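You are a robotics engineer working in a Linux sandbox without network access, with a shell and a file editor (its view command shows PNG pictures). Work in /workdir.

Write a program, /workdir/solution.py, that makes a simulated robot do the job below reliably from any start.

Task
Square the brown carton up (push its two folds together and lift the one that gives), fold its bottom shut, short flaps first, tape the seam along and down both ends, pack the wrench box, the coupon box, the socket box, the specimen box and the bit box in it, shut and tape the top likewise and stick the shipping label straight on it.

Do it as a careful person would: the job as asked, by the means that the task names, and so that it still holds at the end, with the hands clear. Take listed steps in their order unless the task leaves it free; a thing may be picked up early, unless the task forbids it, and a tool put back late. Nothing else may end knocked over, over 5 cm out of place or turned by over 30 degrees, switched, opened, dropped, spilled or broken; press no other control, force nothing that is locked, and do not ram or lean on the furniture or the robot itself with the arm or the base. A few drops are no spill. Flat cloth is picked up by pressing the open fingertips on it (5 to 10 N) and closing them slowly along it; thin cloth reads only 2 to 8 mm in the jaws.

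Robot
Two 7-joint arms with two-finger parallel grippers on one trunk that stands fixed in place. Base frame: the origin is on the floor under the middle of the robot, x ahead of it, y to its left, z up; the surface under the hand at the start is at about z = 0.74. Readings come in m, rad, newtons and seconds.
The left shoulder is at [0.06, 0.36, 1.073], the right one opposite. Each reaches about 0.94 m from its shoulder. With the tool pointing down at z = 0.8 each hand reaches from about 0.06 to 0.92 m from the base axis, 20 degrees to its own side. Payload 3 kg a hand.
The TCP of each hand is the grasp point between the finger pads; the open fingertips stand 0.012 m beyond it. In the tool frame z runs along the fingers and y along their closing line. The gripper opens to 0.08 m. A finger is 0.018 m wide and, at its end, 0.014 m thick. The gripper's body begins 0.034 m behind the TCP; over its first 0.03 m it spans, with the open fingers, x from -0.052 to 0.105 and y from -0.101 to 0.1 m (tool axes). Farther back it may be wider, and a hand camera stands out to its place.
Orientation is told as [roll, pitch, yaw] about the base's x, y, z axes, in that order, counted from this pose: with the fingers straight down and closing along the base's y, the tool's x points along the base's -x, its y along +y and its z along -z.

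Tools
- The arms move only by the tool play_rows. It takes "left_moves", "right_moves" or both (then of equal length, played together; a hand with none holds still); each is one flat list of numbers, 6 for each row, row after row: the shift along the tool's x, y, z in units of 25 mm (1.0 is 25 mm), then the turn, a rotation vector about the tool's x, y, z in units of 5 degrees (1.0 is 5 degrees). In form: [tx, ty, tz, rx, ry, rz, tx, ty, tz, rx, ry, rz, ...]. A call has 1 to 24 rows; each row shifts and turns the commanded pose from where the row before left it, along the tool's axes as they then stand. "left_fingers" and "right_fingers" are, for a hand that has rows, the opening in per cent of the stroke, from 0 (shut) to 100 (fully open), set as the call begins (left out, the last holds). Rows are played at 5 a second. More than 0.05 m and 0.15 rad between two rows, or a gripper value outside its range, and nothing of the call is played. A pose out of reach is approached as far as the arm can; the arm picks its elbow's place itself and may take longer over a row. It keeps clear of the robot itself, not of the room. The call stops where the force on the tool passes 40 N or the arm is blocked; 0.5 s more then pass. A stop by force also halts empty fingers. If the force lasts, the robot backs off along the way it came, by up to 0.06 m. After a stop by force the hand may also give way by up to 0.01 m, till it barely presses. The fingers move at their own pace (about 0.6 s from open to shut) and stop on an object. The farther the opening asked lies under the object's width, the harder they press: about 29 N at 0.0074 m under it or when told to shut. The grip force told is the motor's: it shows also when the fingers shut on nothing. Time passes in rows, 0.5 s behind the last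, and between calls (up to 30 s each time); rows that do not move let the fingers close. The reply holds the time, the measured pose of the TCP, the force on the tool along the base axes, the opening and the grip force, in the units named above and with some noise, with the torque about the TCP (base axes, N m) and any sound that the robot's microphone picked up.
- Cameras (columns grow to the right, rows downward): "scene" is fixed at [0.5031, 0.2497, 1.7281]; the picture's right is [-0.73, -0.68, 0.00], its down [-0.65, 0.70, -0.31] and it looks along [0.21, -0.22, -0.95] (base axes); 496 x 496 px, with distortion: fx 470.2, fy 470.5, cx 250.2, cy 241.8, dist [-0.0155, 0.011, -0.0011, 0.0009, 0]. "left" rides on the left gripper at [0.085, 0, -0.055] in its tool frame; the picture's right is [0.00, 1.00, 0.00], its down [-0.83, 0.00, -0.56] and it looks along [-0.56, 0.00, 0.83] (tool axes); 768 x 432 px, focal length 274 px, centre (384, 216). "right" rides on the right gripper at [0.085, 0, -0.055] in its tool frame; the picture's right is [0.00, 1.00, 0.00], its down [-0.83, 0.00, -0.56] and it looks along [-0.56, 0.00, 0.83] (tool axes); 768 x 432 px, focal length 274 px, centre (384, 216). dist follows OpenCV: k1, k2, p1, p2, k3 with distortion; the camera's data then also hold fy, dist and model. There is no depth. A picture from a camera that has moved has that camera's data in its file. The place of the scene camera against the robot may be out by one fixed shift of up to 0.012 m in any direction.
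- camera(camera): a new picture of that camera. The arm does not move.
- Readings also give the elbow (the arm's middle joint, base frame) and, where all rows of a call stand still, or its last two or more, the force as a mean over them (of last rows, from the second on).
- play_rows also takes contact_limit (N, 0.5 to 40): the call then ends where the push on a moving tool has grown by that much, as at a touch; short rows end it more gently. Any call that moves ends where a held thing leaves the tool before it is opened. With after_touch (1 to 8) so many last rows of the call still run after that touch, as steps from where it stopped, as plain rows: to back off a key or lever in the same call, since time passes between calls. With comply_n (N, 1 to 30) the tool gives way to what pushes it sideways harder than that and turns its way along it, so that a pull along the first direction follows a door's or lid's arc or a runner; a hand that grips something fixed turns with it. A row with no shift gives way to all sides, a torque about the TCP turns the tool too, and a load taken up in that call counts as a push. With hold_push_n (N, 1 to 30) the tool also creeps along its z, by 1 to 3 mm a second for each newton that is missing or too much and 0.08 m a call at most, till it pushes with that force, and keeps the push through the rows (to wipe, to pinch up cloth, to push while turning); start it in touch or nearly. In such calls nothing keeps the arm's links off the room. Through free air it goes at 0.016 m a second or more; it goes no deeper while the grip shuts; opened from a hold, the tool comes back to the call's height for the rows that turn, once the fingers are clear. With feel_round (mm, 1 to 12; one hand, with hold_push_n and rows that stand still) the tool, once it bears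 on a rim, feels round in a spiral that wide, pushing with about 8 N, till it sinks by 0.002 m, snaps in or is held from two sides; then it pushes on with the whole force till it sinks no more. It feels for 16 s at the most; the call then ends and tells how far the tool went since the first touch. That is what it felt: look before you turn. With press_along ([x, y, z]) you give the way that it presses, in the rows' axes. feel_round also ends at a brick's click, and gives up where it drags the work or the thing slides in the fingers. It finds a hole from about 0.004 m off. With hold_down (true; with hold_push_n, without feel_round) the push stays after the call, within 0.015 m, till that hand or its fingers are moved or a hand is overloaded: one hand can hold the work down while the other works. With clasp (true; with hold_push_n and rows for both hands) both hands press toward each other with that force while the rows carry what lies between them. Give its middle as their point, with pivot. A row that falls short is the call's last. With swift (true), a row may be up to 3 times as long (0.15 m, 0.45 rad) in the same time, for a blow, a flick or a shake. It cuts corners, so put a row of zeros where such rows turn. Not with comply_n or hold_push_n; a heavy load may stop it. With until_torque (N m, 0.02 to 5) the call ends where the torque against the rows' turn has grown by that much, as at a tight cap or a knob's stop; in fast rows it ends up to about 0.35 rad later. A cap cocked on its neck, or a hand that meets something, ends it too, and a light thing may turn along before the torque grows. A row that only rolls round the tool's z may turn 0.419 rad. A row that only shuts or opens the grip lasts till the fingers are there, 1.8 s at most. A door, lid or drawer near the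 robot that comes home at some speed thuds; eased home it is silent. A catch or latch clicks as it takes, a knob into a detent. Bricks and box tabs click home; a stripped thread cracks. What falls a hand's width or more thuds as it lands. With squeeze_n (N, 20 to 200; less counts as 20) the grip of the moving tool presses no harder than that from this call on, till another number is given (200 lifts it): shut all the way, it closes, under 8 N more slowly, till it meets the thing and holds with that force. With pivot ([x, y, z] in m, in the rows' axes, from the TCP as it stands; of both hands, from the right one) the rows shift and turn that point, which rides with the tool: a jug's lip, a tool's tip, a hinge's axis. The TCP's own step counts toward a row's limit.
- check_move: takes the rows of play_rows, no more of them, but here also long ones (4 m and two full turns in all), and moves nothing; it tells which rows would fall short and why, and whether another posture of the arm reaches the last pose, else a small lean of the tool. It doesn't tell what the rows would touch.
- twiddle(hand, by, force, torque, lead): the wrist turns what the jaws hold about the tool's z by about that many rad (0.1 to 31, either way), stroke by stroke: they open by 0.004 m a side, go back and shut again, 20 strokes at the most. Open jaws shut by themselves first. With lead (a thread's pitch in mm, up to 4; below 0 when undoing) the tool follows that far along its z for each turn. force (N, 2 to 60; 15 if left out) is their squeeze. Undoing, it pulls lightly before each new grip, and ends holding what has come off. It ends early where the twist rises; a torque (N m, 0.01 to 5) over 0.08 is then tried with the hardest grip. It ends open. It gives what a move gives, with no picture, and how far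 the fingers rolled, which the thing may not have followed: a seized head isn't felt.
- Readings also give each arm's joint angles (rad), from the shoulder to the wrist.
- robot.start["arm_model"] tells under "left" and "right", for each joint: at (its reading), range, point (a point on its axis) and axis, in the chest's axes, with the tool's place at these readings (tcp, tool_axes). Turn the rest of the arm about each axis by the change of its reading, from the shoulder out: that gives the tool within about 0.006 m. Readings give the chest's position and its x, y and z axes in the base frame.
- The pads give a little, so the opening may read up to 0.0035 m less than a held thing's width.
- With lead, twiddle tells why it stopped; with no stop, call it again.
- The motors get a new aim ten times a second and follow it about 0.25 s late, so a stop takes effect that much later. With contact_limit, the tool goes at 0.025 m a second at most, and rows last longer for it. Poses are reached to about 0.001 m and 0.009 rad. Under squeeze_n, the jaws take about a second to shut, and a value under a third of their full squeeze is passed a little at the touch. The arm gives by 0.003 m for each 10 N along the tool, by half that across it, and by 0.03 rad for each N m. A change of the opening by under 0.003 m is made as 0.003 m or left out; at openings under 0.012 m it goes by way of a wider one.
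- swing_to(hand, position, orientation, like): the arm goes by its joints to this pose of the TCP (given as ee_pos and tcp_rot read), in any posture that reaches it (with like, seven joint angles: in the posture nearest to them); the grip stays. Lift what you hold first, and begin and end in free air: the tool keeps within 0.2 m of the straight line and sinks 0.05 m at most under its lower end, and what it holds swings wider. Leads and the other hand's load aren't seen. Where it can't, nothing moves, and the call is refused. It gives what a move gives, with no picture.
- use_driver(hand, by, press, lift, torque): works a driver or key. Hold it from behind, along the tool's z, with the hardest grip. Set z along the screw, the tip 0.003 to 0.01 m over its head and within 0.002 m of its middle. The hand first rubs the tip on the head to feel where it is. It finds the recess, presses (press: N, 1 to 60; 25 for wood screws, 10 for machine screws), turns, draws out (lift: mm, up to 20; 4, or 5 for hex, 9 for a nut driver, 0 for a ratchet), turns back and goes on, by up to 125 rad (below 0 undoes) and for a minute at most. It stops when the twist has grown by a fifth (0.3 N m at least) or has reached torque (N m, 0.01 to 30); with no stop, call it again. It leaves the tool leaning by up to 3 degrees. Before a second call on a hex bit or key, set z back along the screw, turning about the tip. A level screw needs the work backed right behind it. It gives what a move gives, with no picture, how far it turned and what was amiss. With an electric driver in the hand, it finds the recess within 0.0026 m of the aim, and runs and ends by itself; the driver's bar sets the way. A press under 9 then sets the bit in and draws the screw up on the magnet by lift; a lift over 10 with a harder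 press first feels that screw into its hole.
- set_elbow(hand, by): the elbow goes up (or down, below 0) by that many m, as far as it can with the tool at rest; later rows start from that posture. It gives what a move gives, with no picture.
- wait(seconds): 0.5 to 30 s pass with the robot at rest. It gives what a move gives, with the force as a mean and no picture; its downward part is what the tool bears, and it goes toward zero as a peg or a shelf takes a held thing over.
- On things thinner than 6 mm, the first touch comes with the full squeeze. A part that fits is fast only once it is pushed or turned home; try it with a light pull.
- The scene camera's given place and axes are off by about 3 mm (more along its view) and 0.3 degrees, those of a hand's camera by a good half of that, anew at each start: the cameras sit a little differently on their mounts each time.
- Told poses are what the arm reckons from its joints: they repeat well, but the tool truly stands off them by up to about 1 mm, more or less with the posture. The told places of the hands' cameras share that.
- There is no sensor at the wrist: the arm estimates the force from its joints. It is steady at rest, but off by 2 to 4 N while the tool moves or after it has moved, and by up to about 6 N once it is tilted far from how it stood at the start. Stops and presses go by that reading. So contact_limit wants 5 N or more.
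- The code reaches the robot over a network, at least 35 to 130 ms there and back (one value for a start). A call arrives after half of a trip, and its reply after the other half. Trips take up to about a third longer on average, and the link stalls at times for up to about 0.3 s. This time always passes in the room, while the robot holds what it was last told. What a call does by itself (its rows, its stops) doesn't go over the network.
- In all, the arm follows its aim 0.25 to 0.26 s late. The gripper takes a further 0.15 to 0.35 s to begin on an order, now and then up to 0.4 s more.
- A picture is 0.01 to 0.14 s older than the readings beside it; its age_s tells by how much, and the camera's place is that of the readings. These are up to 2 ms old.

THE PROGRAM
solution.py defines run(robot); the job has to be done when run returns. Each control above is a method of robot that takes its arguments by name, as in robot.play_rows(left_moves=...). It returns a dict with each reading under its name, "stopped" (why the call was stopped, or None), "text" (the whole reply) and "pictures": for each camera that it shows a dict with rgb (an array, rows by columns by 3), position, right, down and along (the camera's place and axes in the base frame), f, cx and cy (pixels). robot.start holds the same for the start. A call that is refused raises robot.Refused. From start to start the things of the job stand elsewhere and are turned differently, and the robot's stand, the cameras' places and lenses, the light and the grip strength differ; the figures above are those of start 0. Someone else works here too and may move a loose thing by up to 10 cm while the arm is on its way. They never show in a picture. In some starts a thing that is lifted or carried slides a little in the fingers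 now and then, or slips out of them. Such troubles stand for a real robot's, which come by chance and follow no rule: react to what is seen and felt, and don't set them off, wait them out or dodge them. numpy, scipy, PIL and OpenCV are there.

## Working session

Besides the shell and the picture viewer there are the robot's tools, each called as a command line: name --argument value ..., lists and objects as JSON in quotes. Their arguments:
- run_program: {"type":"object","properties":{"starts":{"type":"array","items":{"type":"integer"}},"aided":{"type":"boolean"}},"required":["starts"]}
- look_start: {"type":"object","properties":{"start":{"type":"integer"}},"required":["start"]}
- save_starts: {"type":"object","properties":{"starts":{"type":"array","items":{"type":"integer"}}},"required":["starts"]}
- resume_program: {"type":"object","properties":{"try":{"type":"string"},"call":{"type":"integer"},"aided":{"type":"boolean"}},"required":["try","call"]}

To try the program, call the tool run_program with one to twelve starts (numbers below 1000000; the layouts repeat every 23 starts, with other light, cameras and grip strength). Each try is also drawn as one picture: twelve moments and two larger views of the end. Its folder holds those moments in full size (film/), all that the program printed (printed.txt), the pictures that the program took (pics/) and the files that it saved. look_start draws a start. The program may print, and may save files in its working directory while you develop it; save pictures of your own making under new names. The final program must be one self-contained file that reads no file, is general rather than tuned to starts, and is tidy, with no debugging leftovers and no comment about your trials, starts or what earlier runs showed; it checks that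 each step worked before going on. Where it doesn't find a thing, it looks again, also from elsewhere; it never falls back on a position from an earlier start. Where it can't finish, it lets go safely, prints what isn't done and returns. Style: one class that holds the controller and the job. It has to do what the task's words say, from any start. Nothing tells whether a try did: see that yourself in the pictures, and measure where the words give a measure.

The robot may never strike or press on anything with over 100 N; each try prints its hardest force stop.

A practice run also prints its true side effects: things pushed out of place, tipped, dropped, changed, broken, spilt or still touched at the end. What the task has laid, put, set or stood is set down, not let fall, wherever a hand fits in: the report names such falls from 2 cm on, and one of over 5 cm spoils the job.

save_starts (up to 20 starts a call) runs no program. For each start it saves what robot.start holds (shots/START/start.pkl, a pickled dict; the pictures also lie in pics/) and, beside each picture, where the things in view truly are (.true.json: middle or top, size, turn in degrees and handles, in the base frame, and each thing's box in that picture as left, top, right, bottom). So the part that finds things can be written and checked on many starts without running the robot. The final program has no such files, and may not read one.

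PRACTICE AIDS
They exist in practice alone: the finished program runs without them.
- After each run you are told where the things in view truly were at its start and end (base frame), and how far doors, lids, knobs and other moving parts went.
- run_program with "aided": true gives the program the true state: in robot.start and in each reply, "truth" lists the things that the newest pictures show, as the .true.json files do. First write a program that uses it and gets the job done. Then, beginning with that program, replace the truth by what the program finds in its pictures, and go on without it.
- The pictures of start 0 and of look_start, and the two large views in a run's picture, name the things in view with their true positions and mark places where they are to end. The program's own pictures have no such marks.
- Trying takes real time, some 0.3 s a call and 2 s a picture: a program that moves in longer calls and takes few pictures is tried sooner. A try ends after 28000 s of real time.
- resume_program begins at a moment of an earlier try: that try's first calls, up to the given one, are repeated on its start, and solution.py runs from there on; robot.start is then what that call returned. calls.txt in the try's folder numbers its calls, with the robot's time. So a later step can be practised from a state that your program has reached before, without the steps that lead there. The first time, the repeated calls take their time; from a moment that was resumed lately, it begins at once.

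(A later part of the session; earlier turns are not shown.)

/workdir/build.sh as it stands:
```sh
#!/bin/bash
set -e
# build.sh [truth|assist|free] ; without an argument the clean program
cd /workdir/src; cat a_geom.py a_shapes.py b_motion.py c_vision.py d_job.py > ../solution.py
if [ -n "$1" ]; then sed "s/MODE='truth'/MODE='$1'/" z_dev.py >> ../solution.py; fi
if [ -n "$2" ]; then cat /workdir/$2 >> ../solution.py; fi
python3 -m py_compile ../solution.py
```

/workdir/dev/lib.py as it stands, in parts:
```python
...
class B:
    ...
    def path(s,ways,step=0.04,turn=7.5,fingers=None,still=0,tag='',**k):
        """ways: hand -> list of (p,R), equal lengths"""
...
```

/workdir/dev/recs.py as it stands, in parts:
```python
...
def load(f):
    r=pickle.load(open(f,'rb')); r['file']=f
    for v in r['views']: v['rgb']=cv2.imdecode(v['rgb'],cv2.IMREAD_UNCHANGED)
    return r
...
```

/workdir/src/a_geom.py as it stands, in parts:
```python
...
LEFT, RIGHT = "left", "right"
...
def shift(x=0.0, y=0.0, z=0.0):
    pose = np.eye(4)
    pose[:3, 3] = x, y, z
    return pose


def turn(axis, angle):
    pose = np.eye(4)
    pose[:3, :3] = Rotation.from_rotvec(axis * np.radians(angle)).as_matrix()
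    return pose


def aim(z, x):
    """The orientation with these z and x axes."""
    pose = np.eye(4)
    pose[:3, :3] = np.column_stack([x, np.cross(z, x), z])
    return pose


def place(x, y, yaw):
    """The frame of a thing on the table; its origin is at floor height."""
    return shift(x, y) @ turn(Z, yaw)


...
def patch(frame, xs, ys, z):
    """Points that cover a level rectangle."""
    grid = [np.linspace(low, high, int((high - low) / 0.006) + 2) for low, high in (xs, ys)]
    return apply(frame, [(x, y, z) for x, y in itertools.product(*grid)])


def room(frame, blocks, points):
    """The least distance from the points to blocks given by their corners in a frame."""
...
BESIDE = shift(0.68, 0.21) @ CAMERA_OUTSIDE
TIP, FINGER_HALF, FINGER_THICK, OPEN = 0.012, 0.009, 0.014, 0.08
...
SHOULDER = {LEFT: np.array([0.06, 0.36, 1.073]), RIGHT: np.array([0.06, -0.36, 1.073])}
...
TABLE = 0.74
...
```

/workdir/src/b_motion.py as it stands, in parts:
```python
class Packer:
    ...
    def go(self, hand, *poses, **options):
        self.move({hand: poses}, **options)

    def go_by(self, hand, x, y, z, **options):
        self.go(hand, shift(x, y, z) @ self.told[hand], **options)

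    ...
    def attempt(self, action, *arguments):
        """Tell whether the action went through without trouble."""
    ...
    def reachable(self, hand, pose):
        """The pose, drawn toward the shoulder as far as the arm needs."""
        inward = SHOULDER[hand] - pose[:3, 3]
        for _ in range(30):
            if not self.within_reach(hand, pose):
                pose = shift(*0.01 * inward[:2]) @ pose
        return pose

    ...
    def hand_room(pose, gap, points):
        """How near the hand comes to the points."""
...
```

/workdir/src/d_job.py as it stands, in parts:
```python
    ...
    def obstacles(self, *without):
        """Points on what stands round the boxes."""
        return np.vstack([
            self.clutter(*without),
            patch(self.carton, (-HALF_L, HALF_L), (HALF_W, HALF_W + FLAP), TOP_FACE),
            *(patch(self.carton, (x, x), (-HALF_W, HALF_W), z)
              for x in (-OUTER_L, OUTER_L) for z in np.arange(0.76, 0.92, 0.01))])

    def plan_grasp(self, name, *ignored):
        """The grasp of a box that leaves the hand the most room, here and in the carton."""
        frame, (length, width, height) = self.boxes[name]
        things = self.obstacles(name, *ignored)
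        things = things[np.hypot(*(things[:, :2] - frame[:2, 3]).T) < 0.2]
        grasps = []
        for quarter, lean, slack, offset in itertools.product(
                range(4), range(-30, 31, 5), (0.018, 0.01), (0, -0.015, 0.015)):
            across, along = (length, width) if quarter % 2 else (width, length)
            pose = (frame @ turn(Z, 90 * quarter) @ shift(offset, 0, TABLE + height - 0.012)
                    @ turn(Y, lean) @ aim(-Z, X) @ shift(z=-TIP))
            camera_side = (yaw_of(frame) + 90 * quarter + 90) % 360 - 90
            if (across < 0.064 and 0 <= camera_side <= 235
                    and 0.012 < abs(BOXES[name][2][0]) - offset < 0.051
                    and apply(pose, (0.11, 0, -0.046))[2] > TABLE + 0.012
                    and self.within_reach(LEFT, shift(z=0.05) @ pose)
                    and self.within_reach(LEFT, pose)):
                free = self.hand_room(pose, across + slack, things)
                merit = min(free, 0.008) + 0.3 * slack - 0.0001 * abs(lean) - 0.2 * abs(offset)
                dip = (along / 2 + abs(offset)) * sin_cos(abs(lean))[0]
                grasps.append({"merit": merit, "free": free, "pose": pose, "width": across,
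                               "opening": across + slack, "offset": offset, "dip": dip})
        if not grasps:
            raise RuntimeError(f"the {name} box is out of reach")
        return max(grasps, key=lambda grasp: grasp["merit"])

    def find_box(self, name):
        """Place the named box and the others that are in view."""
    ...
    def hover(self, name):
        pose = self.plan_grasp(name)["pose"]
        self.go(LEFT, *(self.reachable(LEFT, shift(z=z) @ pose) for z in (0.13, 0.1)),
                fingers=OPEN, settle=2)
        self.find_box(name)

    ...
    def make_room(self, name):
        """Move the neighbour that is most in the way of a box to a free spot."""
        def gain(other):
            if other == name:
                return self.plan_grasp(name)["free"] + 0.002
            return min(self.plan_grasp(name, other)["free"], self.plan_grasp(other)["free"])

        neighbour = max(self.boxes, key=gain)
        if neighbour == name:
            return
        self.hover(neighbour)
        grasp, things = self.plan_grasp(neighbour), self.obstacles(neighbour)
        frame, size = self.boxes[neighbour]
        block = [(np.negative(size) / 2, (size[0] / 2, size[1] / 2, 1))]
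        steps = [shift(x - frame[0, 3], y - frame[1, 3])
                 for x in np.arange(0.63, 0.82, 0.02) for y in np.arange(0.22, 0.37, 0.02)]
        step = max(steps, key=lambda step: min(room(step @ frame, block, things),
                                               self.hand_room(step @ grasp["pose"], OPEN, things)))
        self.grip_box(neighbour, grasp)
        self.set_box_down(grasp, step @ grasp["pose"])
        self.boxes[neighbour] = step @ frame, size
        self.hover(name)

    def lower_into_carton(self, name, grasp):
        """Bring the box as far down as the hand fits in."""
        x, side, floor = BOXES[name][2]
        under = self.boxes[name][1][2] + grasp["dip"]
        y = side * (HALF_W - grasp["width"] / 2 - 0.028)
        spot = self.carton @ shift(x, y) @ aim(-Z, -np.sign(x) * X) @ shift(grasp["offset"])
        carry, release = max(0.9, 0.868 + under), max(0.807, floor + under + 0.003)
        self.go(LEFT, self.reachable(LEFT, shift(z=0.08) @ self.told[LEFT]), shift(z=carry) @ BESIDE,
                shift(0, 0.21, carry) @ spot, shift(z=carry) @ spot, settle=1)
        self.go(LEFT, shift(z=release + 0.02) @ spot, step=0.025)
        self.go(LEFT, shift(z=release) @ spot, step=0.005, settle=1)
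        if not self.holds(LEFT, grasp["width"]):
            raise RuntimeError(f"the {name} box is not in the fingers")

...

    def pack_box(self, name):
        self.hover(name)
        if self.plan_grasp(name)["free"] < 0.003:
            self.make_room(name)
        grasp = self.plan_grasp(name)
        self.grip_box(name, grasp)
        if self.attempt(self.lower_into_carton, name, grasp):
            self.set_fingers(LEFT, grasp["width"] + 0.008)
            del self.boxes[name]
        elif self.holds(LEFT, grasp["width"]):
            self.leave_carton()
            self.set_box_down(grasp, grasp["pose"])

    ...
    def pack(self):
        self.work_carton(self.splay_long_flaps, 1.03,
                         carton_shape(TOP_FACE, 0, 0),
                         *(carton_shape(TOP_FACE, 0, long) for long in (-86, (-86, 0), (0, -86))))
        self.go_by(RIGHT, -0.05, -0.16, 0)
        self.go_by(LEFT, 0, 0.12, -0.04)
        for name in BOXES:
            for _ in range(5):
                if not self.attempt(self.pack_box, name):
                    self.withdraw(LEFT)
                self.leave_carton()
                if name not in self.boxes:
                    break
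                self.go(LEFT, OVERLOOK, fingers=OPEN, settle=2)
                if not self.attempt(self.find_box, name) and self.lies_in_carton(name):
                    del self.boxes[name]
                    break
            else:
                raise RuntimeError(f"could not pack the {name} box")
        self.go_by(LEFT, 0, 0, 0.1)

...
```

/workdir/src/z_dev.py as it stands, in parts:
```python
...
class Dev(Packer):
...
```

```bash
cd /workdir; cat src/z_dev.py; cat tmp/x2.py; cat dev/recs.py; cat tmp/t1.py; ls runs | tail -20
```

```text
# ---------------- development wrapper ----------------
import pickle, sys, re, time
def _f(v,n=1): return '['+' '.join(f'{a:.{n}f}' for a in v)+']'
def _wrap(a,m): return (a+m/2)%m-m/2
_fit=fit; _fits=[]
def fit(*a,**k):
    r=_fit(*a,**k); _fits.append(_f(r[1]*100,0)); return r
_hm=handle_marks
def handle_marks(v):
    m=_hm(v); print('m',_f(m,0),end=' '); return m
class Dev(Packer):
    MODE='truth'
    def __init__(s,robot):
        super().__init__(robot); s.T={}; s.n=0; s.rec=0; s.shots=[]
    def where(s):
        f=sys._getframe(); o=[]
        while f:
            n=f.f_code.co_name
            if n not in('where','play','move','go','go_by','go_both','spread','set_fingers','follow','folds','roll','press','feel','bend','log','look','note','report','search','find_carton','find_box','<dictcomp>','flank','<lambda>','<listcomp>','see_all','see') and not n.startswith('see_') and 'solution' in f.f_code.co_filename: o.append(f'{n}:{f.f_lineno}')
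            f=f.f_back
        return o[0] if o else ''
    def feel(s,*a):
        d,g=super().feel(*a); print(f'feel {d*1e3:.0f}/{g*1e3:.1f}',end=' '); return d,g
    def play(s,tracks,fingers,options,*more):
        s.T={}
        if more: print(s.n,s.where(),'REFUSED')
        try: return super().play(tracks,fingers,options,*more)
        finally:
            s.n+=1; r=s.reading
            extra=[l for l in r['text'].split('\n') if not l.startswith(('clock','left_','right_','chest','left joints','right joints','stops so far'))]
            o=[f"{h[0]} e{_f((s.pose(h)[:3,3]-t[-1][:3,3])*1e3)} F{_f(r[h+'_contact_force'],0)} g{s.gap(h)*1e3:.1f}/{r[h+'_grasp_force']:.0f} q{_f(r[h+'_joint angles'],1)}" for h,t in tracks.items()]
            s.log(f"{r['clock']:.0f}s",*o,*extra)
            if any(('heard' not in l or 'thud' in l) and 'contact' not in l for l in extra): print(s.n,s.where(),*[l[:90] for l in extra])
    def log(s,*a):
        with open('log.txt','a') as f: print(s.n,s.where(),*a,file=f)
    def unwind(s,h,j):
        q=s.reading[h+'_joint angles']; p=s.pose(h); s.n+=1; super().unwind(h,j); s.log('unwind',_f(q),_f(s.reading[h+'_joint angles']),apart(p,s.pose(h)),s.reading['clock'],s.reading['text'].split('\n')[-1][:100])
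    def wait(s,t): super().wait(t); s.n+=1
    def look(s,camera):
        real=s.robot
        class Tap:
            def camera(_,camera):
                r=real.camera(camera=camera); s.n+=1
                s.T.update({t['name']:t for t in r.get('truth') or []}); s.raw=dict(r['pictures'][camera]); return r
        s.robot=Tap()
        try: v=super().look(camera)
        finally: s.robot=real
        s.raw.update(camera=camera,gap=s.gap(camera),hand=s.pose(camera))
        pickle.dump(dict(kind='look',where=s.where(),views=[{**s.raw,'rgb':cv2.imencode('.png',s.raw['rgb'])[1]}],T=s.T,carton=s.carton,gun=s.gun,label=s.label,boxes=s.boxes),open(f'look_{s.n:03d}_{s.where().split(":")[0]}.pkl','wb'))
        s.log('look',camera); return v
    def flaps(s):
        return ' '.join(f"{k.replace('brown carton ','').replace(' flap','').replace('bottom','b').replace('top','t').replace('wall','w').replace(' ','.')}:{t['now']:.0f}" for k,t in sorted(s.T.items()) if 'now' in t)
    def true_carton(s,flat,lying,guess):
        T=s.T
        if flat:
            if 'brown carton' in T: t=T['brown carton']; return place(*t['centre'][:2],t['yaw']+90)
            for k,d in (('brown carton back wall',-0.15),('brown carton left wall',0.03)):
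                if k in T:
                    t=T[k]; a=_wrap(np.degrees(np.arctan2(t['axis'][1],t['axis'][0])),180); return place(*t['centre'][:2],a)@shift(0,-d)
            return None
        pts=[];ang=[]
        for k,t in T.items():
            if not k.startswith('brown carton') or 'inside' in k: continue
            side='front' if k=='brown carton' else k.split()[2]
            if lying and 'flap' in k: continue
            pts.append((side,np.array(t['pivot'] if 'flap' in k else t['centre'])[:2]))
            if 'axis' in t and abs(t['axis'][2])<0.3: ang.append(np.degrees(np.arctan2(t['axis'][1],t['axis'][0])))
            if k=='brown carton': ang.append(t['yaw'])
        if not pts or not ang: return None
        g=yaw_of(guess); yaw=g+np.mean([_wrap(a-g,90) for a in ang]); W=turn(Z,yaw)[:2,:2]; c=[]
        for side,p in pts:
            d=0.105 if side in('left','right') else 0 if lying else 0.075
            opts=[p-W@(np.array(e)*d) for e in((1,0),(-1,0),(0,1),(0,-1))]
            c.append(min(opts,key=lambda o:np.linalg.norm(o-guess[:2,3])))
        return place(*np.mean(c,0),yaw)
    def report(s,tag,ok,got,true,old=None,sym=360,extra=''):
        o=[tag,'ok' if ok else 'NOT FOUND',*_fits]; _fits.clear(); bad=not ok
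        if ok:
            o+=[_f(got[:2,3],3),f'{yaw_of(got):.1f}']
            if old is not None: o+=['moved',_f((got-old)[:2,3]*1e3,0)]
            if true is not None:
                e=(got[:2,3]-true[:2,3])*1e3; a=_wrap(yaw_of(got)-yaw_of(true),sym); o+=['err',_f(e),f'{a:.1f}d']; bad=np.linalg.norm(e)>7 or abs(a)>(8 if sym==180 else 3)
        s.log(*o,extra)
        if bad and not (not ok and tag in BOXES and s.where().startswith(('hover','pack'))): print(s.n,s.where(),*o)
        return ok
    def see_carton(s,views,*shapes,**k):
        old=s.carton; _fits.clear(); ok=super().see_carton(views,*shapes,**k)
        return s.report('carton',ok,s.carton,s.true_carton(len(shapes[0])==8 and shapes[0][0][0][2]>0.745,len(shapes[0])==4,s.carton),old,extra=s.flaps())
    def see_box(s,views,name,*a,**k):
        old=s.boxes.get(name,[None])[0]; _fits.clear(); ok=super().see_box(views,name,*a,**k); t=s.T.get(name+' box')
        return s.report(name,ok,ok and s.boxes[name][0],t and place(*t['centre'][:2],t['yaw']),old,180)
    def see_gun(s,views):
        old=s.gun; _fits.clear(); ok=super().see_gun(views); t=s.T.get('red tape gun')
        return s.report('gun',ok,s.gun,t and place(*t['centre'][:2],t['yaw'])@shift(0.1407,-0.0487),old)
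    def see_fallen_gun(s,*a):
        fr=super().see_fallen_gun(*a); _fits.clear(); t=s.T.get('red tape gun')
        if not fr: print(s.n,'no fallen gun'); return fr
        f,r=fr
        print(s.n,'fallen',r,_f(f[:2,3],3),f'{yaw_of(f):.0f}',t and (t['centre'],t.get('yaw'))); return f,r
    def see_label(s,views):
        old=s.label; _fits.clear(); ok=super().see_label(views); t=s.T.get('shipping label')
        return s.report('label',ok,s.label,t and place(*t['centre'][:2],t['yaw']+90),old)
    def see_laid_label(s,views):
        _fits.clear(); ok=super().see_laid_label(views); r=np.linalg.inv(s.carton)@s.label
        print('label',*_fits,_f(r[:2,3]*1e3,0),f'{yaw_of(r):.1f}',end='; '); return ok
    def put_gun_back(s):
        print(f"G{s.reading['right_grasp_force']:.0f}",end='; '); super().put_gun_back()
    def grip_box(s,name,g):
        print(f"{name[:3]} f{g['free']*1e3:.0f} dip{g['dip']*1e3:.0f} o{g['offset']*1e3:.0f} y{yaw_of(g['pose']):.0f}",end='; '); super().grip_box(name,g)
    def attempt(s,action,*a):
        def tapped(*a):
            try: action(*a)
            except Exception as e:
                import traceback; print('@',s.n,[f'{f.name}:{f.lineno}' for f in traceback.extract_tb(e.__traceback__)][1:4],end=' '); raise
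        tapped.__name__=action.__name__
        return super().attempt(tapped,*a)
def run(robot):
    Dev(robot).do_job()
def run(robot):
    s=Dev(robot); s.carton=place(0.6755,-0.068,-2.6350386293846073); s.gun=place(0.8857036058659707,-0.4060427334038134,25.30633686998074); s.label=place(0.938,-0.355,-6.756203728623641); face=BOTTOM_FACE
    def r(*p,step=0.006):
        e=s.roll(face,[p],step); h=[l for l in s.reading['text'].split('\n') if 'heard' in l]
        return ''.join(h)[7:]
    while not s.attempt(s.fetch_gun,face): s.put_gun_back()
    V=((0,0.009,0.015,0.006),(-9,0.016,0.022,0.006),(-9,0.016,0.022,0.03),(0,0.009,0.015,0.03),(-9,0.022,0.03,0.006),(0,0.016,0.022,0.006),(-12,0.008,0.022,0.006))
    for lean,a,b,st in V*3:
        r(GUN_END+0.014,-0.062,lean,step=0.03)
        o=[r(GUN_END-a,-0.062,lean,step=st),r(GUN_END-b,-0.004,lean,step=0.004),f'{s.gap(RIGHT)*1e3:.1f}',r(GUN_END+0.04,-0.005,-20,step=0.02)]
        print(lean,a,b,st,' | '.join(o))
import pickle,glob,cv2,numpy as np
def load(f):
    r=pickle.load(open(f,'rb')); r['file']=f
    for v in r['views']: v['rgb']=cv2.imdecode(v['rgb'],cv2.IMREAD_UNCHANGED)
    return r
def sheet(ims,cols,out='/workdir/tmp/m.png'):
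    rows=[ims[i:i+cols] for i in range(0,len(ims),cols)]
    W=np.zeros((sum(max(i.shape[0] for i in r) for r in rows),max(sum(i.shape[1] for i in r) for r in rows),3),np.uint8); y=0
    for r in rows:
        x=0
        for i in r: W[y:y+i.shape[0],x:x+i.shape[1]]=i; x+=i.shape[1]
        y+=max(i.shape[0] for i in r)
    cv2.imwrite(out,W[...,::-1])
def tag(im,t):
    im=np.ascontiguousarray(im); cv2.putText(im,t,(3,12),cv2.FONT_HERSHEY_SIMPLEX,0.45,(255,255,0),1,cv2.LINE_AA); return im
import sys; sys.path.insert(0,'/workdir')
import solution as S
def views(r): return [{**S.make_view(v,v['hand'],v['gap']),'rgb':v['rgb']} for v in r['views']]
def draw(v,items,sc=1,crop=False,edges=False):
    im=v['rgb'].copy() if not edges else np.repeat(v['edges'].max(0)[...,None],3,2)
    im=np.where(v['free'][...,None]>0,im,im//2).astype(np.uint8)
    im=cv2.resize(im,None,fx=sc,fy=sc,interpolation=cv2.INTER_CUBIC if sc>1 else cv2.INTER_AREA); U=[]
    for shape,pose,col in items:
        p,_=S.outline(shape,S.apply(np.linalg.inv(pose),v['eye']))
        u=(S.project(v,S.apply(pose,p))+.5)*sc-.5; U.append(u)
        for a in u:
            if np.abs(a).max()<5000: cv2.circle(im,tuple(np.rint(a*16).astype(int).tolist()),14,col,-1,cv2.LINE_AA,4)
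    if crop:
        U=np.vstack(U); lo=np.clip(U.min(0)-25,0,np.array(im.shape[1::-1])-40).astype(int); hi=np.maximum(U.max(0)+25,40).astype(int); im=im[lo[1]:hi[1],lo[0]:hi[0]]
    return np.ascontiguousarray(im[::-1,::-1])
import sys,glob; sys.path.insert(0,'/workdir/dev')
from recs import *
from solution import *
ims=[]
for d in sorted(sum([glob.glob('runs/'+a+'*') for a in sys.argv[1:]],[])):
    fs=sorted(glob.glob(d+'/look*is_taped*.pkl'))
    for k in range(0,len(fs)-3,4):
        rs=[load(f) for f in fs[k:k+4]]; vs=[views(r)[0] for r in rs]; C=rs[3]['carton']; face=BOTTOM_FACE if vs[0]['eye'][2]>1.08 else TOP_FACE
        def tint(v,fr,ys):
            c=sample(v,v['colours'],patch(fr,(-0.006,0.006),ys,0))
            return np.median(c@(0,1,-1)) if len(c) else np.nan
        o=[]
        for x in (-0.09,-0.045,0,0.045,0.09):
            fr=C@shift(x,0,face)
            o.append([tint(vs[0],fr,(0.002,0.012))-tint(vs[0],fr,(0.04,0.06)),tint(vs[1],fr,(-0.012,-0.002))-tint(vs[1],fr,(-0.06,-0.04))])
        print(fs[k][5:25],np.round(np.array(o).T,2).tolist())
        for v,yaw in ((vs[2],180),(vs[3],0)):
            o=[]
            for z in (0.015,0.025,0.035,0.045,0.055,0.065):
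                fr=C@turn(Z,yaw)@shift(OUTER_L,0,face-z)@turn(Y,90)
                o.append(tint(v,fr,(-0.012,-0.002))-tint(v,fr,(-0.06,-0.04)))
            print('  end',yaw,np.round(o,2).tolist())
        ims+=[cv2.resize(v['rgb'][::-1,::-1][:330,200:600],None,fx=0.85,fy=0.85) for v in vs]
if ims: sheet(ims,4)
099_start116
100_start117
101_start117
102_start127
102_start128
102_start129
102_start130
102_start131
102_start132
102_start133
102_start134
102_start135
102_start136
102_start137
102_start138
103_start117
104_start117
105_start138
106_start138
107_start138
```

```bash
cd /workdir; ls runs/102_start138 | head -50; sed -n 70,100p runs/102_start138/calls.txt | cut -c1-150; cat runs/102_start138/printed.txt | cut -c1-200| head -60
```

```text
calls.txt
film
film.png
log.txt
look_002_survey.pkl
look_003_survey.pkl
look_005_drag_flat.pkl
look_006_drag_flat.pkl
look_013_raise_walls.pkl
look_014_raise_walls.pkl
look_030_work_carton.pkl
look_031_work_carton.pkl
look_042_work_carton.pkl
look_043_work_carton.pkl
look_052_work_carton.pkl
look_053_work_carton.pkl
look_064_turn_lengthwise.pkl
look_065_turn_lengthwise.pkl
look_072_work_carton.pkl
look_073_work_carton.pkl
look_078_tape_seam.pkl
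look_079_tape_seam.pkl
look_081_find_gun.pkl
look_085_take_gun.pkl
look_089_fetch_gun.pkl
look_120_find_gun.pkl
look_123_is_taped.pkl
look_124_is_taped.pkl
look_126_is_taped.pkl
look_127_is_taped.pkl
look_133_tape_seam.pkl
look_134_tape_seam.pkl
look_136_find_gun.pkl
look_140_take_gun.pkl
look_144_fetch_gun.pkl
look_175_find_gun.pkl
look_178_is_taped.pkl
look_179_is_taped.pkl
look_181_is_taped.pkl
look_182_is_taped.pkl
look_188_tape_seam.pkl
look_189_tape_seam.pkl
look_191_find_gun.pkl
look_195_take_gun.pkl
look_203_find_fallen_gun.pkl
look_205_find_fallen_gun.pkl
look_215_find_fallen_gun.pkl
look_217_find_fallen_gun.pkl
look_229_find_fallen_gun.pkl
look_231_find_fallen_gun.pkl
70 171.9 s play_rows
71 174.1 s play_rows
72 174.2 s camera
73 174.9 s camera
74 178.0 s play_rows
75 181.1 s play_rows
76 183.7 s play_rows
77 185.6 s play_rows
78 185.6 s camera
79 186.3 s camera
80 190.7 s play_rows
81 190.8 s camera
82 194.1 s play_rows
83 196.9 s play_rows
84 199.1 s play_rows
85 199.2 s camera
86 202.5 s play_rows
87 207.9 s play_rows
88 208.9 s play_rows
89 208.9 s camera
90 211.4 s play_rows
91 213.0 s play_rows
92 218.0 s play_rows
93 219.4 s play_rows
94 220.7 s play_rows
95 223.5 s play_rows
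96 224.4 s play_rows
97 226.4 s play_rows
98 229.0 s play_rows
99 230.1 s play_rows
100 235.5 s play_rows
m [39 166] m [39 172] feel 2/3.4 feel 11/1.1 G22; m [41 166] m [41 172] feel 2/3.9 feel 11/1.1 G22; m [39 164] 197 fetch_gun:1022 heard: thud stopped in row 22 (right hand): the held thing left the to
@ 197 ['start_strip:1245', 'fetch_gun:1022', 'go:509'] Trouble in start_strip: the move was stopped: stopped in row 22 (right hand): the held thing left the tool; the commanded pose is now the measure
G15; 205 fallen 4 [0.871 -0.207] -166 None
208 right_gun:1092 stopped in row 8 (right hand): the force on the tool changed by as much as was asked; the 
@ 208 ['recover_gun:1170', 'right_gun:1092', 'go:509'] Trouble in recover_gun: the move was stopped: stopped in row 8 (right hand): the force on the tool changed by as much as was asked; the commanded
217 fallen 4 [0.870 -0.207] -162 None
222 right_gun:1098 stopped in row 16 (right hand): the held thing left the tool; the commanded pose is now th
@ 222 ['recover_gun:1170', 'right_gun:1098', 'go:509'] Trouble in recover_gun: the move was stopped: stopped in row 16 (right hand): the held thing left the tool; the commanded pose is now the measure
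231 fallen 0 [0.728 -0.208] -170 None
235 touch:532 stopped in row 9 (right hand): the force on the tool changed by as much as was asked; the 
250 fallen 0 [0.643 -0.461] -169 None
272 fallen 0 [0.649 -0.464] -1 None
m [42 169] m [42 166] m [40 170] feel 2/6.8 feel 11/0.2 G22; m [43 168] m [43 176] feel 2/6.8 feel 11/1.0 G22; wre f26 dip0 o0 y174; soc f17 dip0 o0 y99; 442 grip_box:1373 stopped in row 4 (left hand)
@ 442 ['pack_box:1427', 'make_room:1399', 'grip_box:1735'] Trouble in pack_box: the move was stopped: stopped in row 4 (left hand): the held thing left the tool; the commanded pose is now the measured
soc f17 dip0 o0 y100; cou f17 dip0 o0 y77; soc f105 dip0 o0 y101; spe f40 dip0 o0 y98; bit f14 dip6 o0 y174; @ 507 ['pack_box:1429', 'grip_box:1735', 'grip_box:1372'] Trouble in pack_box: the fingers 
@ 515 ['pack_box:1425', 'hover:1361', 'plan_grasp:1346'] Trouble in pack_box: the bit box is out of reach
@ 520 ['pack_box:1425', 'hover:1361', 'plan_grasp:1346'] Trouble in pack_box: the bit box is out of reach
@ 525 ['pack_box:1425', 'hover:1361', 'plan_grasp:1346'] Trouble in pack_box: the bit box is out of reach
@ 530 ['pack_box:1425', 'hover:1361', 'plan_grasp:1346'] Trouble in pack_box: the bit box is out of reach
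@ 535 ['pack:1464'] Trouble in pack: could not pack the bit box
Not done: pack the boxes, shut the top, tape the top, stick the label on
```

```bash
cd /workdir; cat > tmp/mk.py <<'E'
import sys,glob,pickle,numpy as np
run,n,body=sys.argv[1],int(sys.argv[2]),sys.argv[3]
fs=[f for f in sorted(glob.glob(f'runs/{run}/look_*.pkl')) if int(f.split('look_')[1][:3])<=n]
r=pickle.load(open(fs[-1],'rb')); print(fs[-1])
def P(p): return f"place({p[0,3]:.5f},{p[1,3]:.5f},{np.degrees(np.arctan2(p[1,0],p[0,0])):.3f})"
o=f"def run(robot):\n    s=Dev(robot); s.carton={P(r['carton'])}; s.gun={P(r['gun'])}; s.label={P(r['label'])}\n"
o+="    s.boxes={"+",".join(f"'{k}':({P(v[0])},{tuple(v[1])})" for k,v in r['boxes'].items())+"}\n"
o+="".join("    "+l+"\n" for l in body.split('\n'))
open('tmp/x2.py','w').write(o); print(o)
E
python3 tmp/mk.py 102_start138 79 "s.told[LEFT]=shift(z=-0.002)@s.told[LEFT]
s.attempt(s.tape_seam,BOTTOM_FACE)"; ./build.sh dev tmp/x2.py; sed -n 75,82p runs/102_start138/log.txt | cut -c1-220
```

```text
runs/102_start138/look_079_tape_seam.pkl
def run(robot):
    s=Dev(robot); s.carton=place(0.67800,-0.06800,-1.976); s.gun=place(0.88501,-0.40748,25.704); s.label=place(0.93800,-0.35500,-6.756)
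    s.boxes={'wrench':(place(0.75800,0.34100,-5.200),(0.15, 0.036, 0.022)),'coupon':(place(0.69700,0.16750,77.373),(0.09, 0.04, 0.024)),'socket':(place(0.61950,0.21300,-80.466),(0.08, 0.052, 0.032)),'specimen':(place(0.76550,0.21900,-80.693),(0.072, 0.04, 0.03)),'bit':(place(0.85400,0.14900,-97.785),(0.06, 0.045, 0.028))}
    s.told[LEFT]=shift(z=-0.002)@s.told[LEFT]
    s.attempt(s.tape_seam,BOTTOM_FACE)

64 turn_lengthwise:949 look left
65 turn_lengthwise:949 look right
65 turn_lengthwise:949 carton ok [19] [0.676 -0.067] -2.4 moved [4 -2] 
66 fold_bottom_long_flaps:958 154s l e[-0.2 0.2 0.6] F[-3 0 3] g80.0/0 q[-0.2 0.6 0.6 1.8 0.5 0.7 -1.6] r e[-0.4 -0.1 -0.3] F[-0 -1 -2] g80.0/0 q[0.1 0.3 0.1 1.9 0.9 0.9 -1.9]
67 fold_bottom_long_flaps:959 158s l e[0.8 1.4 2.6] F[-2 1 6] g79.9/0 q[-0.0 0.7 0.6 1.7 0.4 0.6 -1.5] r e[0.8 -1.4 2.6] F[-0 -4 3] g79.9/0 q[0.2 0.5 0.2 1.9 0.9 0.8 -1.9]
69 fold_bottom_long_flaps:961 171s l e[-0.5 0.3 0.1] F[-1 -0 1] g80.0/0 q[-0.1 0.6 0.6 1.7 0.5 0.7 -1.5] r e[0.1 -0.1 -0.2] F[-3 -2 -1] g80.0/0 q[0.1 0.4 0.1 1.9 0.9 0.8 -1.9]
70 fold_bottom_long_flaps:962 172s l e[0.3 0.5 -0.8] F[-1 -0 1] g80.0/0 q[-0.3 0.4 0.7 1.8 0.5 0.9 -1.6] r e[-0.2 0.1 -0.2] F[-0 -1 -3] g80.0/0 q[0.0 0.2 0.1 1.9 0.8 1.1 -1.9]
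71 work_carton:756 174s l e[-0.1 0.5 0.2] F[-1 1 -0] g80.0/0 q[0.0 0.4 0.4 1.5 -0.2 1.2 -1.1] r e[-0.1 -0.3 -0.4] F[-0 -1 -1] g80.0/0 q[0.2 0.2 0.0 1.7 0.0 1.2 -1.4]
```

resume_program --try "102_start138" --call 79

```text
start 138: the program ran to its end; ended at 296 s after 52 calls; force stops 0; side effects: none; picture: runs/108_start138/film.png
truly, at the start (base frame, m): brown carton middle [0.681, -0.005, 0.742], turned -91.0 degrees; wrench box middle [0.759, 0.342, 0.751], turned -6.0 degrees; brown carton inside top [0.639, -0.004, 0.818], turned -91.0 degrees; coupon box middle [0.698, 0.168, 0.752], turned -103.0 degrees; socket box middle [0.621, 0.214, 0.756], turned -81.0 degrees; specimen box middle [0.769, 0.22, 0.755], turned -82.0 degrees; bit box middle [0.856, 0.149, 0.754], turned -96.0 degrees; shipping label middle [0.939, -0.351, 0.815], turned -96.0 degrees; brown carton back bottom flap middle [0.593, -0.154, 0.751], turned to 0.0 degrees (shut 90.0, open 0.0); brown carton back wall middle [0.679, -0.155, 0.751], turned to 178.0 degrees (shut 90.0, open 0.0); brown carton back top flap middle [0.766, -0.156, 0.751], turned to 0.0 degrees (shut 90.0, open 0.0); brown carton front bottom flap middle [0.595, -0.004, 0.742], turned to 0.0 degrees (shut 90.0, open 0.0); brown carton left bottom flap middle [0.599, 0.026, 0.748], turned to 0.0 degrees (shut 90.0, open 0.0); brown carton left wall middle [0.682, 0.025, 0.748], turned to 2.0 degrees (shut 90.0, open 0.0); red tape gun middle [0.739, -0.422, 0.769], turned 26.0 degrees; brown carton front top flap middle [0.768, -0.006, 0.742], turned to 0.0 degrees (shut 90.0, open 0.0)
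truly, at the end (base frame, m): brown carton middle [0.681, 0.01, 0.864], turned 178.0 degrees; wrench box middle [0.759, 0.342, 0.751], turned -6.0 degrees; brown carton inside top [0.679, -0.067, 0.906], turned 178.0 degrees; coupon box middle [0.698, 0.168, 0.752], turned -103.0 degrees; socket box middle [0.621, 0.214, 0.756], turned -81.0 degrees; specimen box middle [0.769, 0.22, 0.755], turned -82.0 degrees; bit box middle [0.856, 0.149, 0.754], turned -96.0 degrees; shipping label middle [0.939, -0.351, 0.815], turned -96.0 degrees; brown carton front bottom flap middle [0.68, -0.028, 0.912], turned to 90.5 degrees (shut 90.0, open 0.0); brown carton back bottom flap middle [0.675, -0.106, 0.912], turned to 90.4 degrees (shut 90.0, open 0.0); brown carton back wall middle [0.674, -0.144, 0.864], turned to 91.0 degrees (shut 90.0, open 0.0); brown carton right bottom flap middle [0.609, -0.065, 0.905], turned to 94.6 degrees (shut 90.0, open 0.0); brown carton left bottom flap middle [0.746, -0.069, 0.906], turned to 94.0 degrees (shut 90.0, open 0.0); brown carton right wall middle [0.571, -0.063, 0.864], turned to 89.0 degrees (shut 90.0, open 0.0); brown carton left wall middle [0.784, -0.071, 0.864], turned to 89.0 degrees (shut 90.0, open 0.0); brown carton front top flap middle [0.681, 0.009, 0.778], turned to 1.1 degrees (shut 90.0, open 0.0)
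truly, parts that move: brown carton back bottom flap turns from 90 (shut) to 0 (open) degrees: 0 at the start, 0 to 90.6 on the way, 90.4 at the end; brown carton back wall turns from 90 (shut) to 0 (open) degrees: 178 at the start, 91 to 178 on the way, 91 at the end; brown carton back top flap turns from 90 (shut) to 0 (open) degrees: 0 at the start, 0 to 1.1 on the way, 1.1 at the end; brown carton front bottom flap turns from 90 (shut) to 0 (open) degrees: 0 at the start, 0 to 90.5 on the way, 90.5 at the end; brown carton left bottom flap turns from 90 (shut) to 0 (open) degrees: 0 at the start, 0 to 94.1 on the way, 94 at the end; brown carton left wall turns from 90 (shut) to 0 (open) degrees: 2 at the start, 2 to 89 on the way, 89 at the end; brown carton front top flap turns from 90 (shut) to 0 (open) degrees: 0 at the start, 0 to 1.1 on the way, 1.1 at the end; brown carton right bottom flap turns from 90 (shut) to 0 (open) degrees: 94.7 at the start, 94.6 to 94.7 on the way, 94.6 at the end
m [41 166] m [41 172] feel 2/4.7 feel 11/0.9 G23;
```

```bash
cd /workdir; python3 tmp/t1.py 108; grep -E "strip|fetch" runs/108_start138/log.txt | cut -c1-200
```

```text
108_start138/look_04 [[0.38, 0.39, 0.44, 0.42, 0.46], [0.58, 0.58, 0.49, 0.44, 0.4]]
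  end 180 [0.41, 0.38, 0.37, 0.37, 0.35, 0.15]
  end 0 [0.34, 0.36, 0.36, 0.07, 0.01, 0.0]
11 fetch_gun:1025 210s r e[-1.1 0.3 1.0] F[-1 -3 -7] g22.0/22 q[0.2 0.8 -0.1 1.2 1.7 1.5 0.9]
12 fetch_gun:1025 211s r e[-1.3 0.4 0.5] F[-1 -3 -7] g22.0/22 q[0.2 0.8 -0.1 1.2 1.7 1.5 0.9]
13 fetch_gun:1028 look right
14 start_strip:1252 214s r e[-1.8 -0.3 0.0] F[-3 -2 -6] g22.0/22 q[0.2 0.9 -0.1 1.2 1.7 1.5 0.8]
15 start_strip:1253 215s r e[0.5 -0.8 1.2] F[2 -2 -4] g23.6/22 q[0.2 0.8 -0.1 1.4 1.7 1.5 0.7]
16 start_strip:1254 220s r e[-0.7 0.1 1.1] F[-2 -4 -3] g22.0/22 q[0.2 0.7 -0.1 1.4 1.7 1.4 0.8] heard: rip, rip
17 start_strip:1255 222s r e[-1.4 0.0 0.4] F[-3 -4 -7] g22.0/22 q[0.2 0.7 -0.1 1.4 1.7 1.4 0.9]
18 start_strip:1255 223s r e[-1.7 0.2 5.1] F[-3 -5 3] g22.0/23 q[0.2 0.7 -0.1 1.4 1.7 1.4 0.9]
19 start_strip:1259 225s r e[-0.9 -0.3 3.3] F[-1 -3 0] g22.0/22 q[0.2 0.6 -0.1 1.5 1.7 1.4 1.0] heard: rip
20 finish_strip:1266 226s l e[-0.5 0.8 -1.9] F[-1 -0 -1] g50.0/0 q[0.5 0.5 0.2 1.8 -0.4 0.7 0.9]
21 finish_strip:1267 228s l e[-0.3 -0.1 -1.6] F[-1 0 -1] g50.0/0 q[0.1 0.3 0.4 1.8 -0.2 1.0 -0.3]
22 finish_strip:1268 230s l e[-0.2 1.9 -2.7] F[-3 -0 0] g80.0/0 q[-0.3 0.8 0.8 1.7 0.3 0.6 -1.6]
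23 finish_strip:1269 232s l e[-0.3 0.6 3.9] F[-6 -1 14] g79.8/0 q[-0.3 0.8 0.8 1.7 0.3 0.6 -1.6]
24 finish_strip:1270 237s r e[-0.8 -1.0 4.4] F[-2 -4 3] g22.0/22 q[0.2 0.2 -0.0 2.1 1.7 1.4 0.5] heard: rip, rip, rip, rip
25 finish_strip:1270 242s r e[-1.9 -0.8 2.1] F[-3 -3 0] g22.0/22 q[0.2 -0.0 0.0 2.5 1.8 1.4 0.1] heard: rip, rip, rip
26 finish_strip:1271 247s r e[-1.7 -1.2 0.9] F[-4 -4 -6] g22.0/22 q[0.3 -0.1 0.0 2.7 1.9 1.4 -0.5]
27 finish_strip:1271 250s r e[-2.0 -1.1 0.8] F[-2 -3 -6] g22.0/22 q[0.3 -0.1 0.1 2.7 1.9 1.4 -0.7]
28 finish_strip:1273 251s r e[-2.1 -1.5 0.9] F[-2 -4 -6] g22.0/22 q[0.3 -0.0 0.1 2.7 1.9 1.4 -0.7]
29 finish_strip:1273 252s r e[-2.0 -1.3 1.0] F[-4 -3 -6] g22.0/22 q[0.3 -0.0 0.1 2.7 1.9 1.4 -0.7]
30 finish_strip:1273 254s r e[-2.6 -1.3 0.8] F[-7 -2 -6] g22.2/22 q[0.3 -0.0 0.1 2.7 1.9 1.4 -0.7] heard: rip
31 finish_strip:1273 255s r e[-2.6 -1.0 1.2] F[-7 -2 -6] g22.7/22 q[0.3 -0.0 0.1 2.7 1.9 1.4 -0.7] heard: rip
32 finish_strip:1273 256s r e[-2.9 -1.0 1.1] F[-7 -2 -6] g23.2/22 q[0.3 -0.0 0.0 2.7 1.9 1.4 -0.7]
33 finish_strip:1275 259s r e[-2.6 -1.3 1.2] F[-8 -3 -7] g23.6/22 q[0.2 0.2 0.0 2.6 1.9 1.5 -0.8] heard: rip
34 finish_strip:1277 264s r e[-1.7 -1.6 0.7] F[-2 -3 -6] g22.0/21 q[0.3 -0.1 0.1 2.7 1.9 1.4 0.2] heard: snap
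```

View /workdir/tmp/m.png

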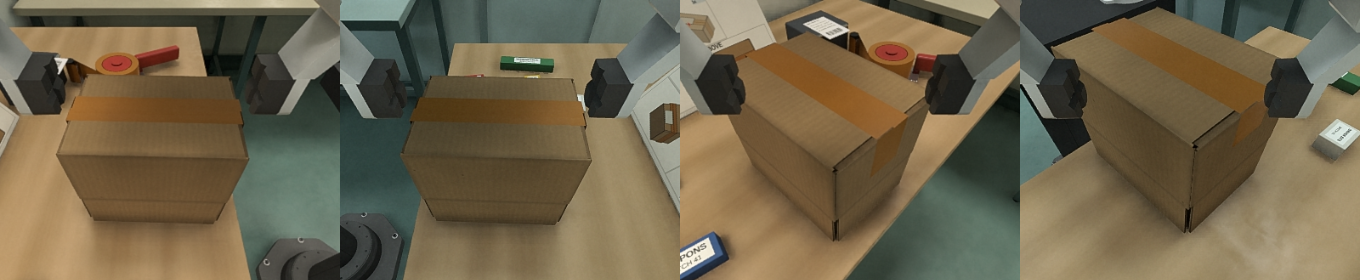

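```bash
cd /workdir; cat > tmp/ed1.py <<'E'
import sys; sys.path.insert(0,'dev'); from ed import sub
sub('d_job.py','''    def plan_grasp(self, name, *ignored):
        """The grasp of a box that leaves the hand the most room, here and in the carton."""
''','''    def grasps(self, name, *ignored):
        """The grasps of a box that the hand can reach and bring into the carton."""
''')
sub('d_job.py','''        if not grasps:
            raise RuntimeError(f"the {name} box is out of reach")
        return max(grasps, key=lambda grasp: grasp["merit"])
''','''        return grasps

    def plan_grasp(self, name, *ignored):
        """The grasp that leaves the hand the most room, here and in the carton."""
        grasps = self.grasps(name, *ignored)
        if not grasps:
            raise RuntimeError(f"the {name} box is out of reach")
        return max(grasps, key=lambda grasp: grasp["merit"])
''')
sub('d_job.py','''        neighbour = max(self.boxes, key=gain)
''','''        neighbour = max(filter(self.grasps, self.boxes), key=gain)
''')
sub('d_job.py','''    def lower_into_carton(self, name, grasp):
''','''    def draw_in(self, name):
        """Press on a box that lies too far off for a grasp, and drag it nearer."""
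        def pressing():
            frame, size = self.boxes[name]
            out = np.degrees(np.arctan2(*(frame[1::-1, 3] - SHOULDER[LEFT][1::-1])))
            inner = patch(frame, *(np.array([-1, 1]) * (side / 2 - 0.014) for side in size[:2]),
                          TABLE + size[2])
            spot = min(inner, key=lambda point: np.linalg.norm(point - SHOULDER[LEFT]))
            hand = turn(Z, out) @ turn(Y, -50) @ aim(-Z, X) @ shift(FINGER_HALF, 0, -TIP)
            return shift(*spot) @ hand

        self.go(LEFT, shift(z=1.0) @ BESIDE, self.reachable(LEFT, shift(-0.08, 0, 0.1) @ pressing()),
                fingers=OPEN, settle=2)
        self.find_box(name)
        pose, things = self.reachable(LEFT, pressing()), self.obstacles(name)
        frame, size = self.boxes[name]
        block = [(np.negative(size) / 2, (size[0] / 2, size[1] / 2, 1))]
        step = max((shift(-0.07, y) for y in (0.02, 0.05, -0.01)), key=lambda step: min(
            room(step @ frame, block, things), self.hand_room(step @ pose, 0.01, things), 0.005))
        self.go(LEFT, self.reachable(LEFT, shift(z=0.03) @ pose), fingers=0.01, settle=2)
        self.go(LEFT, shift(z=0.008) @ pose, shift(z=-0.003) @ pose, step=0.005, settle=1)
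        self.go(LEFT, step @ self.told[LEFT], step=0.008, settle=1)
        self.go_by(LEFT, -0.03, 0, 0.08)
        self.boxes[name] = step @ frame, size

    def lower_into_carton(self, name, grasp):
''')
sub('d_job.py','''    def pack_box(self, name):
        self.hover(name)
''','''    def pack_box(self, name):
        if not self.grasps(name):
            self.draw_in(name)
            return
        self.hover(name)
''')
sub('d_job.py','''            for _ in range(5):
                if not self.attempt(self.pack_box, name):''','''            for _ in range(7):
                if not self.attempt(self.pack_box, name):''')
E
python3 tmp/ed1.py; grep -nE "work_carton|pack|hover" runs/089_start116/log.txt | cut -c1-120 | sed -n 1,60p | tail -42
```

```text
63:53 work_carton:739 look right
64:53 work_carton:739 carton ok [25] [23] [23] [0.671 -0.060] 90.4 moved [0 0] 
82:71 work_carton:738 174s l e[0.8 -0.2 0.1] F[2 2 0] g80.1/0 q[-0.1 0.4 0.6 1.5 -0.3 1.3 -1.0] r e[0.0 -0.4 0.0] F[1 1 
83:72 work_carton:739 look left
84:73 work_carton:739 look right
85:73 work_carton:739 carton ok [25] [22] [22] [0.675 -0.066] -2.0 moved [0 -1] 
153:137 work_carton:738 321s l e[0.1 0.7 -0.7] F[-1 1 -1] g80.1/0 q[-0.2 0.5 0.7 1.6 -0.3 1.2 -1.0] r e[0.4 -0.1 -0.3] F
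154:138 work_carton:739 look left
155:139 work_carton:739 look right
156:139 work_carton:739 carton ok [23] [19] [0.674 -0.065] 0.4 moved [2 1] 
162:146 work_carton:738 346s l e[-0.2 -0.3 0.0] F[-1 1 -0] g80.1/0 q[-0.2 0.5 0.8 1.6 -0.4 1.2 -0.9] r e[-0.4 -0.1 0.1] 
163:147 work_carton:739 look left
164:148 work_carton:739 look right
165:148 work_carton:739 carton ok [25] [22] [22] [0.676 -0.064] 1.1 moved [2 1] 
166:149 pack:1416 350s r e[0.2 0.5 -0.4] F[1 0 -0] g79.8/0 q[0.3 0.1 -0.3 2.1 0.0 1.0 -1.6]
167:150 pack:1417 352s l e[0.4 -0.4 0.0] F[2 0 1] g80.1/0 q[-0.5 0.4 0.8 1.8 -0.4 1.0 -1.1]
168:151 hover:1328 355s l e[-0.1 0.6 -0.7] F[1 2 1] g80.1/0 q[-0.3 0.6 0.4 1.9 -0.3 0.7 0.2]
169:152 hover:1330 look left
170:152 hover:1330 coupon ok [25 60] [25 60] [0.706 0.171] -82.6 moved [0 1] 
171:152 hover:1330 wrench ok [28 65] [28 65] [0.687 0.308] -5.2 moved [1 0] 
180:161 pack_box:1397 376s l e[0.0 -0.6 1.1] F[-0 3 0] g43.7/0 q[0.4 1.2 0.4 1.0 -0.4 1.1 0.8]
184:165 hover:1328 384s l e[0.4 0.2 0.6] F[3 1 -0] g79.8/0 q[-0.2 0.7 0.6 1.7 -0.5 0.9 -0.9]
185:166 hover:1330 look left
186:166 hover:1330 socket ok [21 85] [21 85] [0.606 0.186] -59.4 moved [0 -2] 
187:166 hover:1330 specimen ok [25 42] [25 42] [0.793 0.218] 87.6 moved [1 -4] 
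188:166 hover:1330 bit ok [32 48] [32 48] [0.880 0.154] 69.5 moved [-0 -2] 
189:166 hover:1330 coupon ok [30 80] [30 80] [0.707 0.166] -84.4 moved [1 -5] 
197:174 pack_box:1397 401s l e[-0.3 -0.4 0.3] F[1 3 2] g47.8/0 q[-0.0 1.0 0.8 1.5 -0.8 1.0 -2.1]
201:178 hover:1328 409s l e[-0.3 -0.1 0.4] F[3 2 0] g79.8/0 q[-0.3 0.5 0.6 2.1 -0.4 0.7 -0.4]
202:179 hover:1330 look left
203:179 hover:1330 specimen ok [26 43] [26 44] [0.792 0.218] 88.3 moved [-1 1] 
204:179 hover:1330 socket ok [26 85] [26 85] [0.605 0.185] -59.4 moved [-1 -1] 
213:188 pack_box:1397 428s l e[0.6 -0.3 0.0] F[2 3 2] g59.8/0 q[0.4 1.1 0.3 1.0 -0.3 1.0 0.7]
217:192 hover:1328 436s l e[0.5 0.0 -0.4] F[1 2 0] g79.8/0 q[-0.2 0.9 0.6 1.3 -0.5 1.1 -1.2]
218:193 hover:1330 look left
219:193 hover:1330 specimen ok [30 57] [30 57] [0.795 0.219] 87.0 moved [3 1] 
227:201 pack_box:1397 453s l e[-0.6 -0.1 -0.2] F[1 3 0] g47.6/0 q[0.2 1.2 0.8 1.2 -0.8 1.1 -2.1]
231:205 hover:1328 462s l e[-0.5 -0.9 0.5] F[1 1 2] g79.6/0 q[0.0 1.1 0.4 1.0 -0.4 0.7 0.0]
232:206 hover:1330 look left
233:206 hover:1330 bit ok [26 45] [26 45] [0.884 0.153] 69.5 moved [4 -1] 
242:215 pack_box:1397 482s l e[1.0 0.8 3.0] F[2 3 2] g67.9/0 q[0.3 1.0 0.4 1.1 -0.4 1.0 0.7]
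246:219 pack:1431 490s l e[-0.1 1.0 -0.6] F[0 2 0] g67.9/0 q[-0.4 0.4 0.8 1.8 -0.3 1.1 -1.1]
```

```bash
cd /workdir; python3 tmp/mk.py 089_start116 206 "s.boxes={'bit':(place(0.884,0.153,69.5),(0.06, 0.045, 0.028))}
out=-14; hand=turn(Z,out)@turn(Y,-50)@aim(-Z,X)@shift(FINGER_HALF,0,-TIP)
R=lambda r,z: shift(0.06,0.36,z)@turn(Z,out)@shift(r)@turn(Z,-out)@hand
s.go(LEFT,R(0.80,0.85),fingers=0.02); s.go(LEFT,R(0.81,0.75),settle=1); s.go(LEFT,R(0.878,0.752),step=0.006,settle=2); s.go(LEFT,R(0.80,0.80),R(0.78,0.9))
s.leave_carton(); s.go(LEFT, OVERLOOK, fingers=OPEN, settle=2); s.find_box('bit'); print(s.boxes, len(s.grasps('bit')))
for _ in range(4):
    if not s.attempt(s.pack_box,'bit'): s.withdraw(LEFT)
    s.leave_carton()
    if 'bit' not in s.boxes: break
    s.go(LEFT, OVERLOOK, fingers=OPEN, settle=2); s.find_box('bit'); print(s.boxes, len(s.grasps('bit')))" >/dev/null; ./build.sh dev tmp/x2.py
```

```text
(no output)
```

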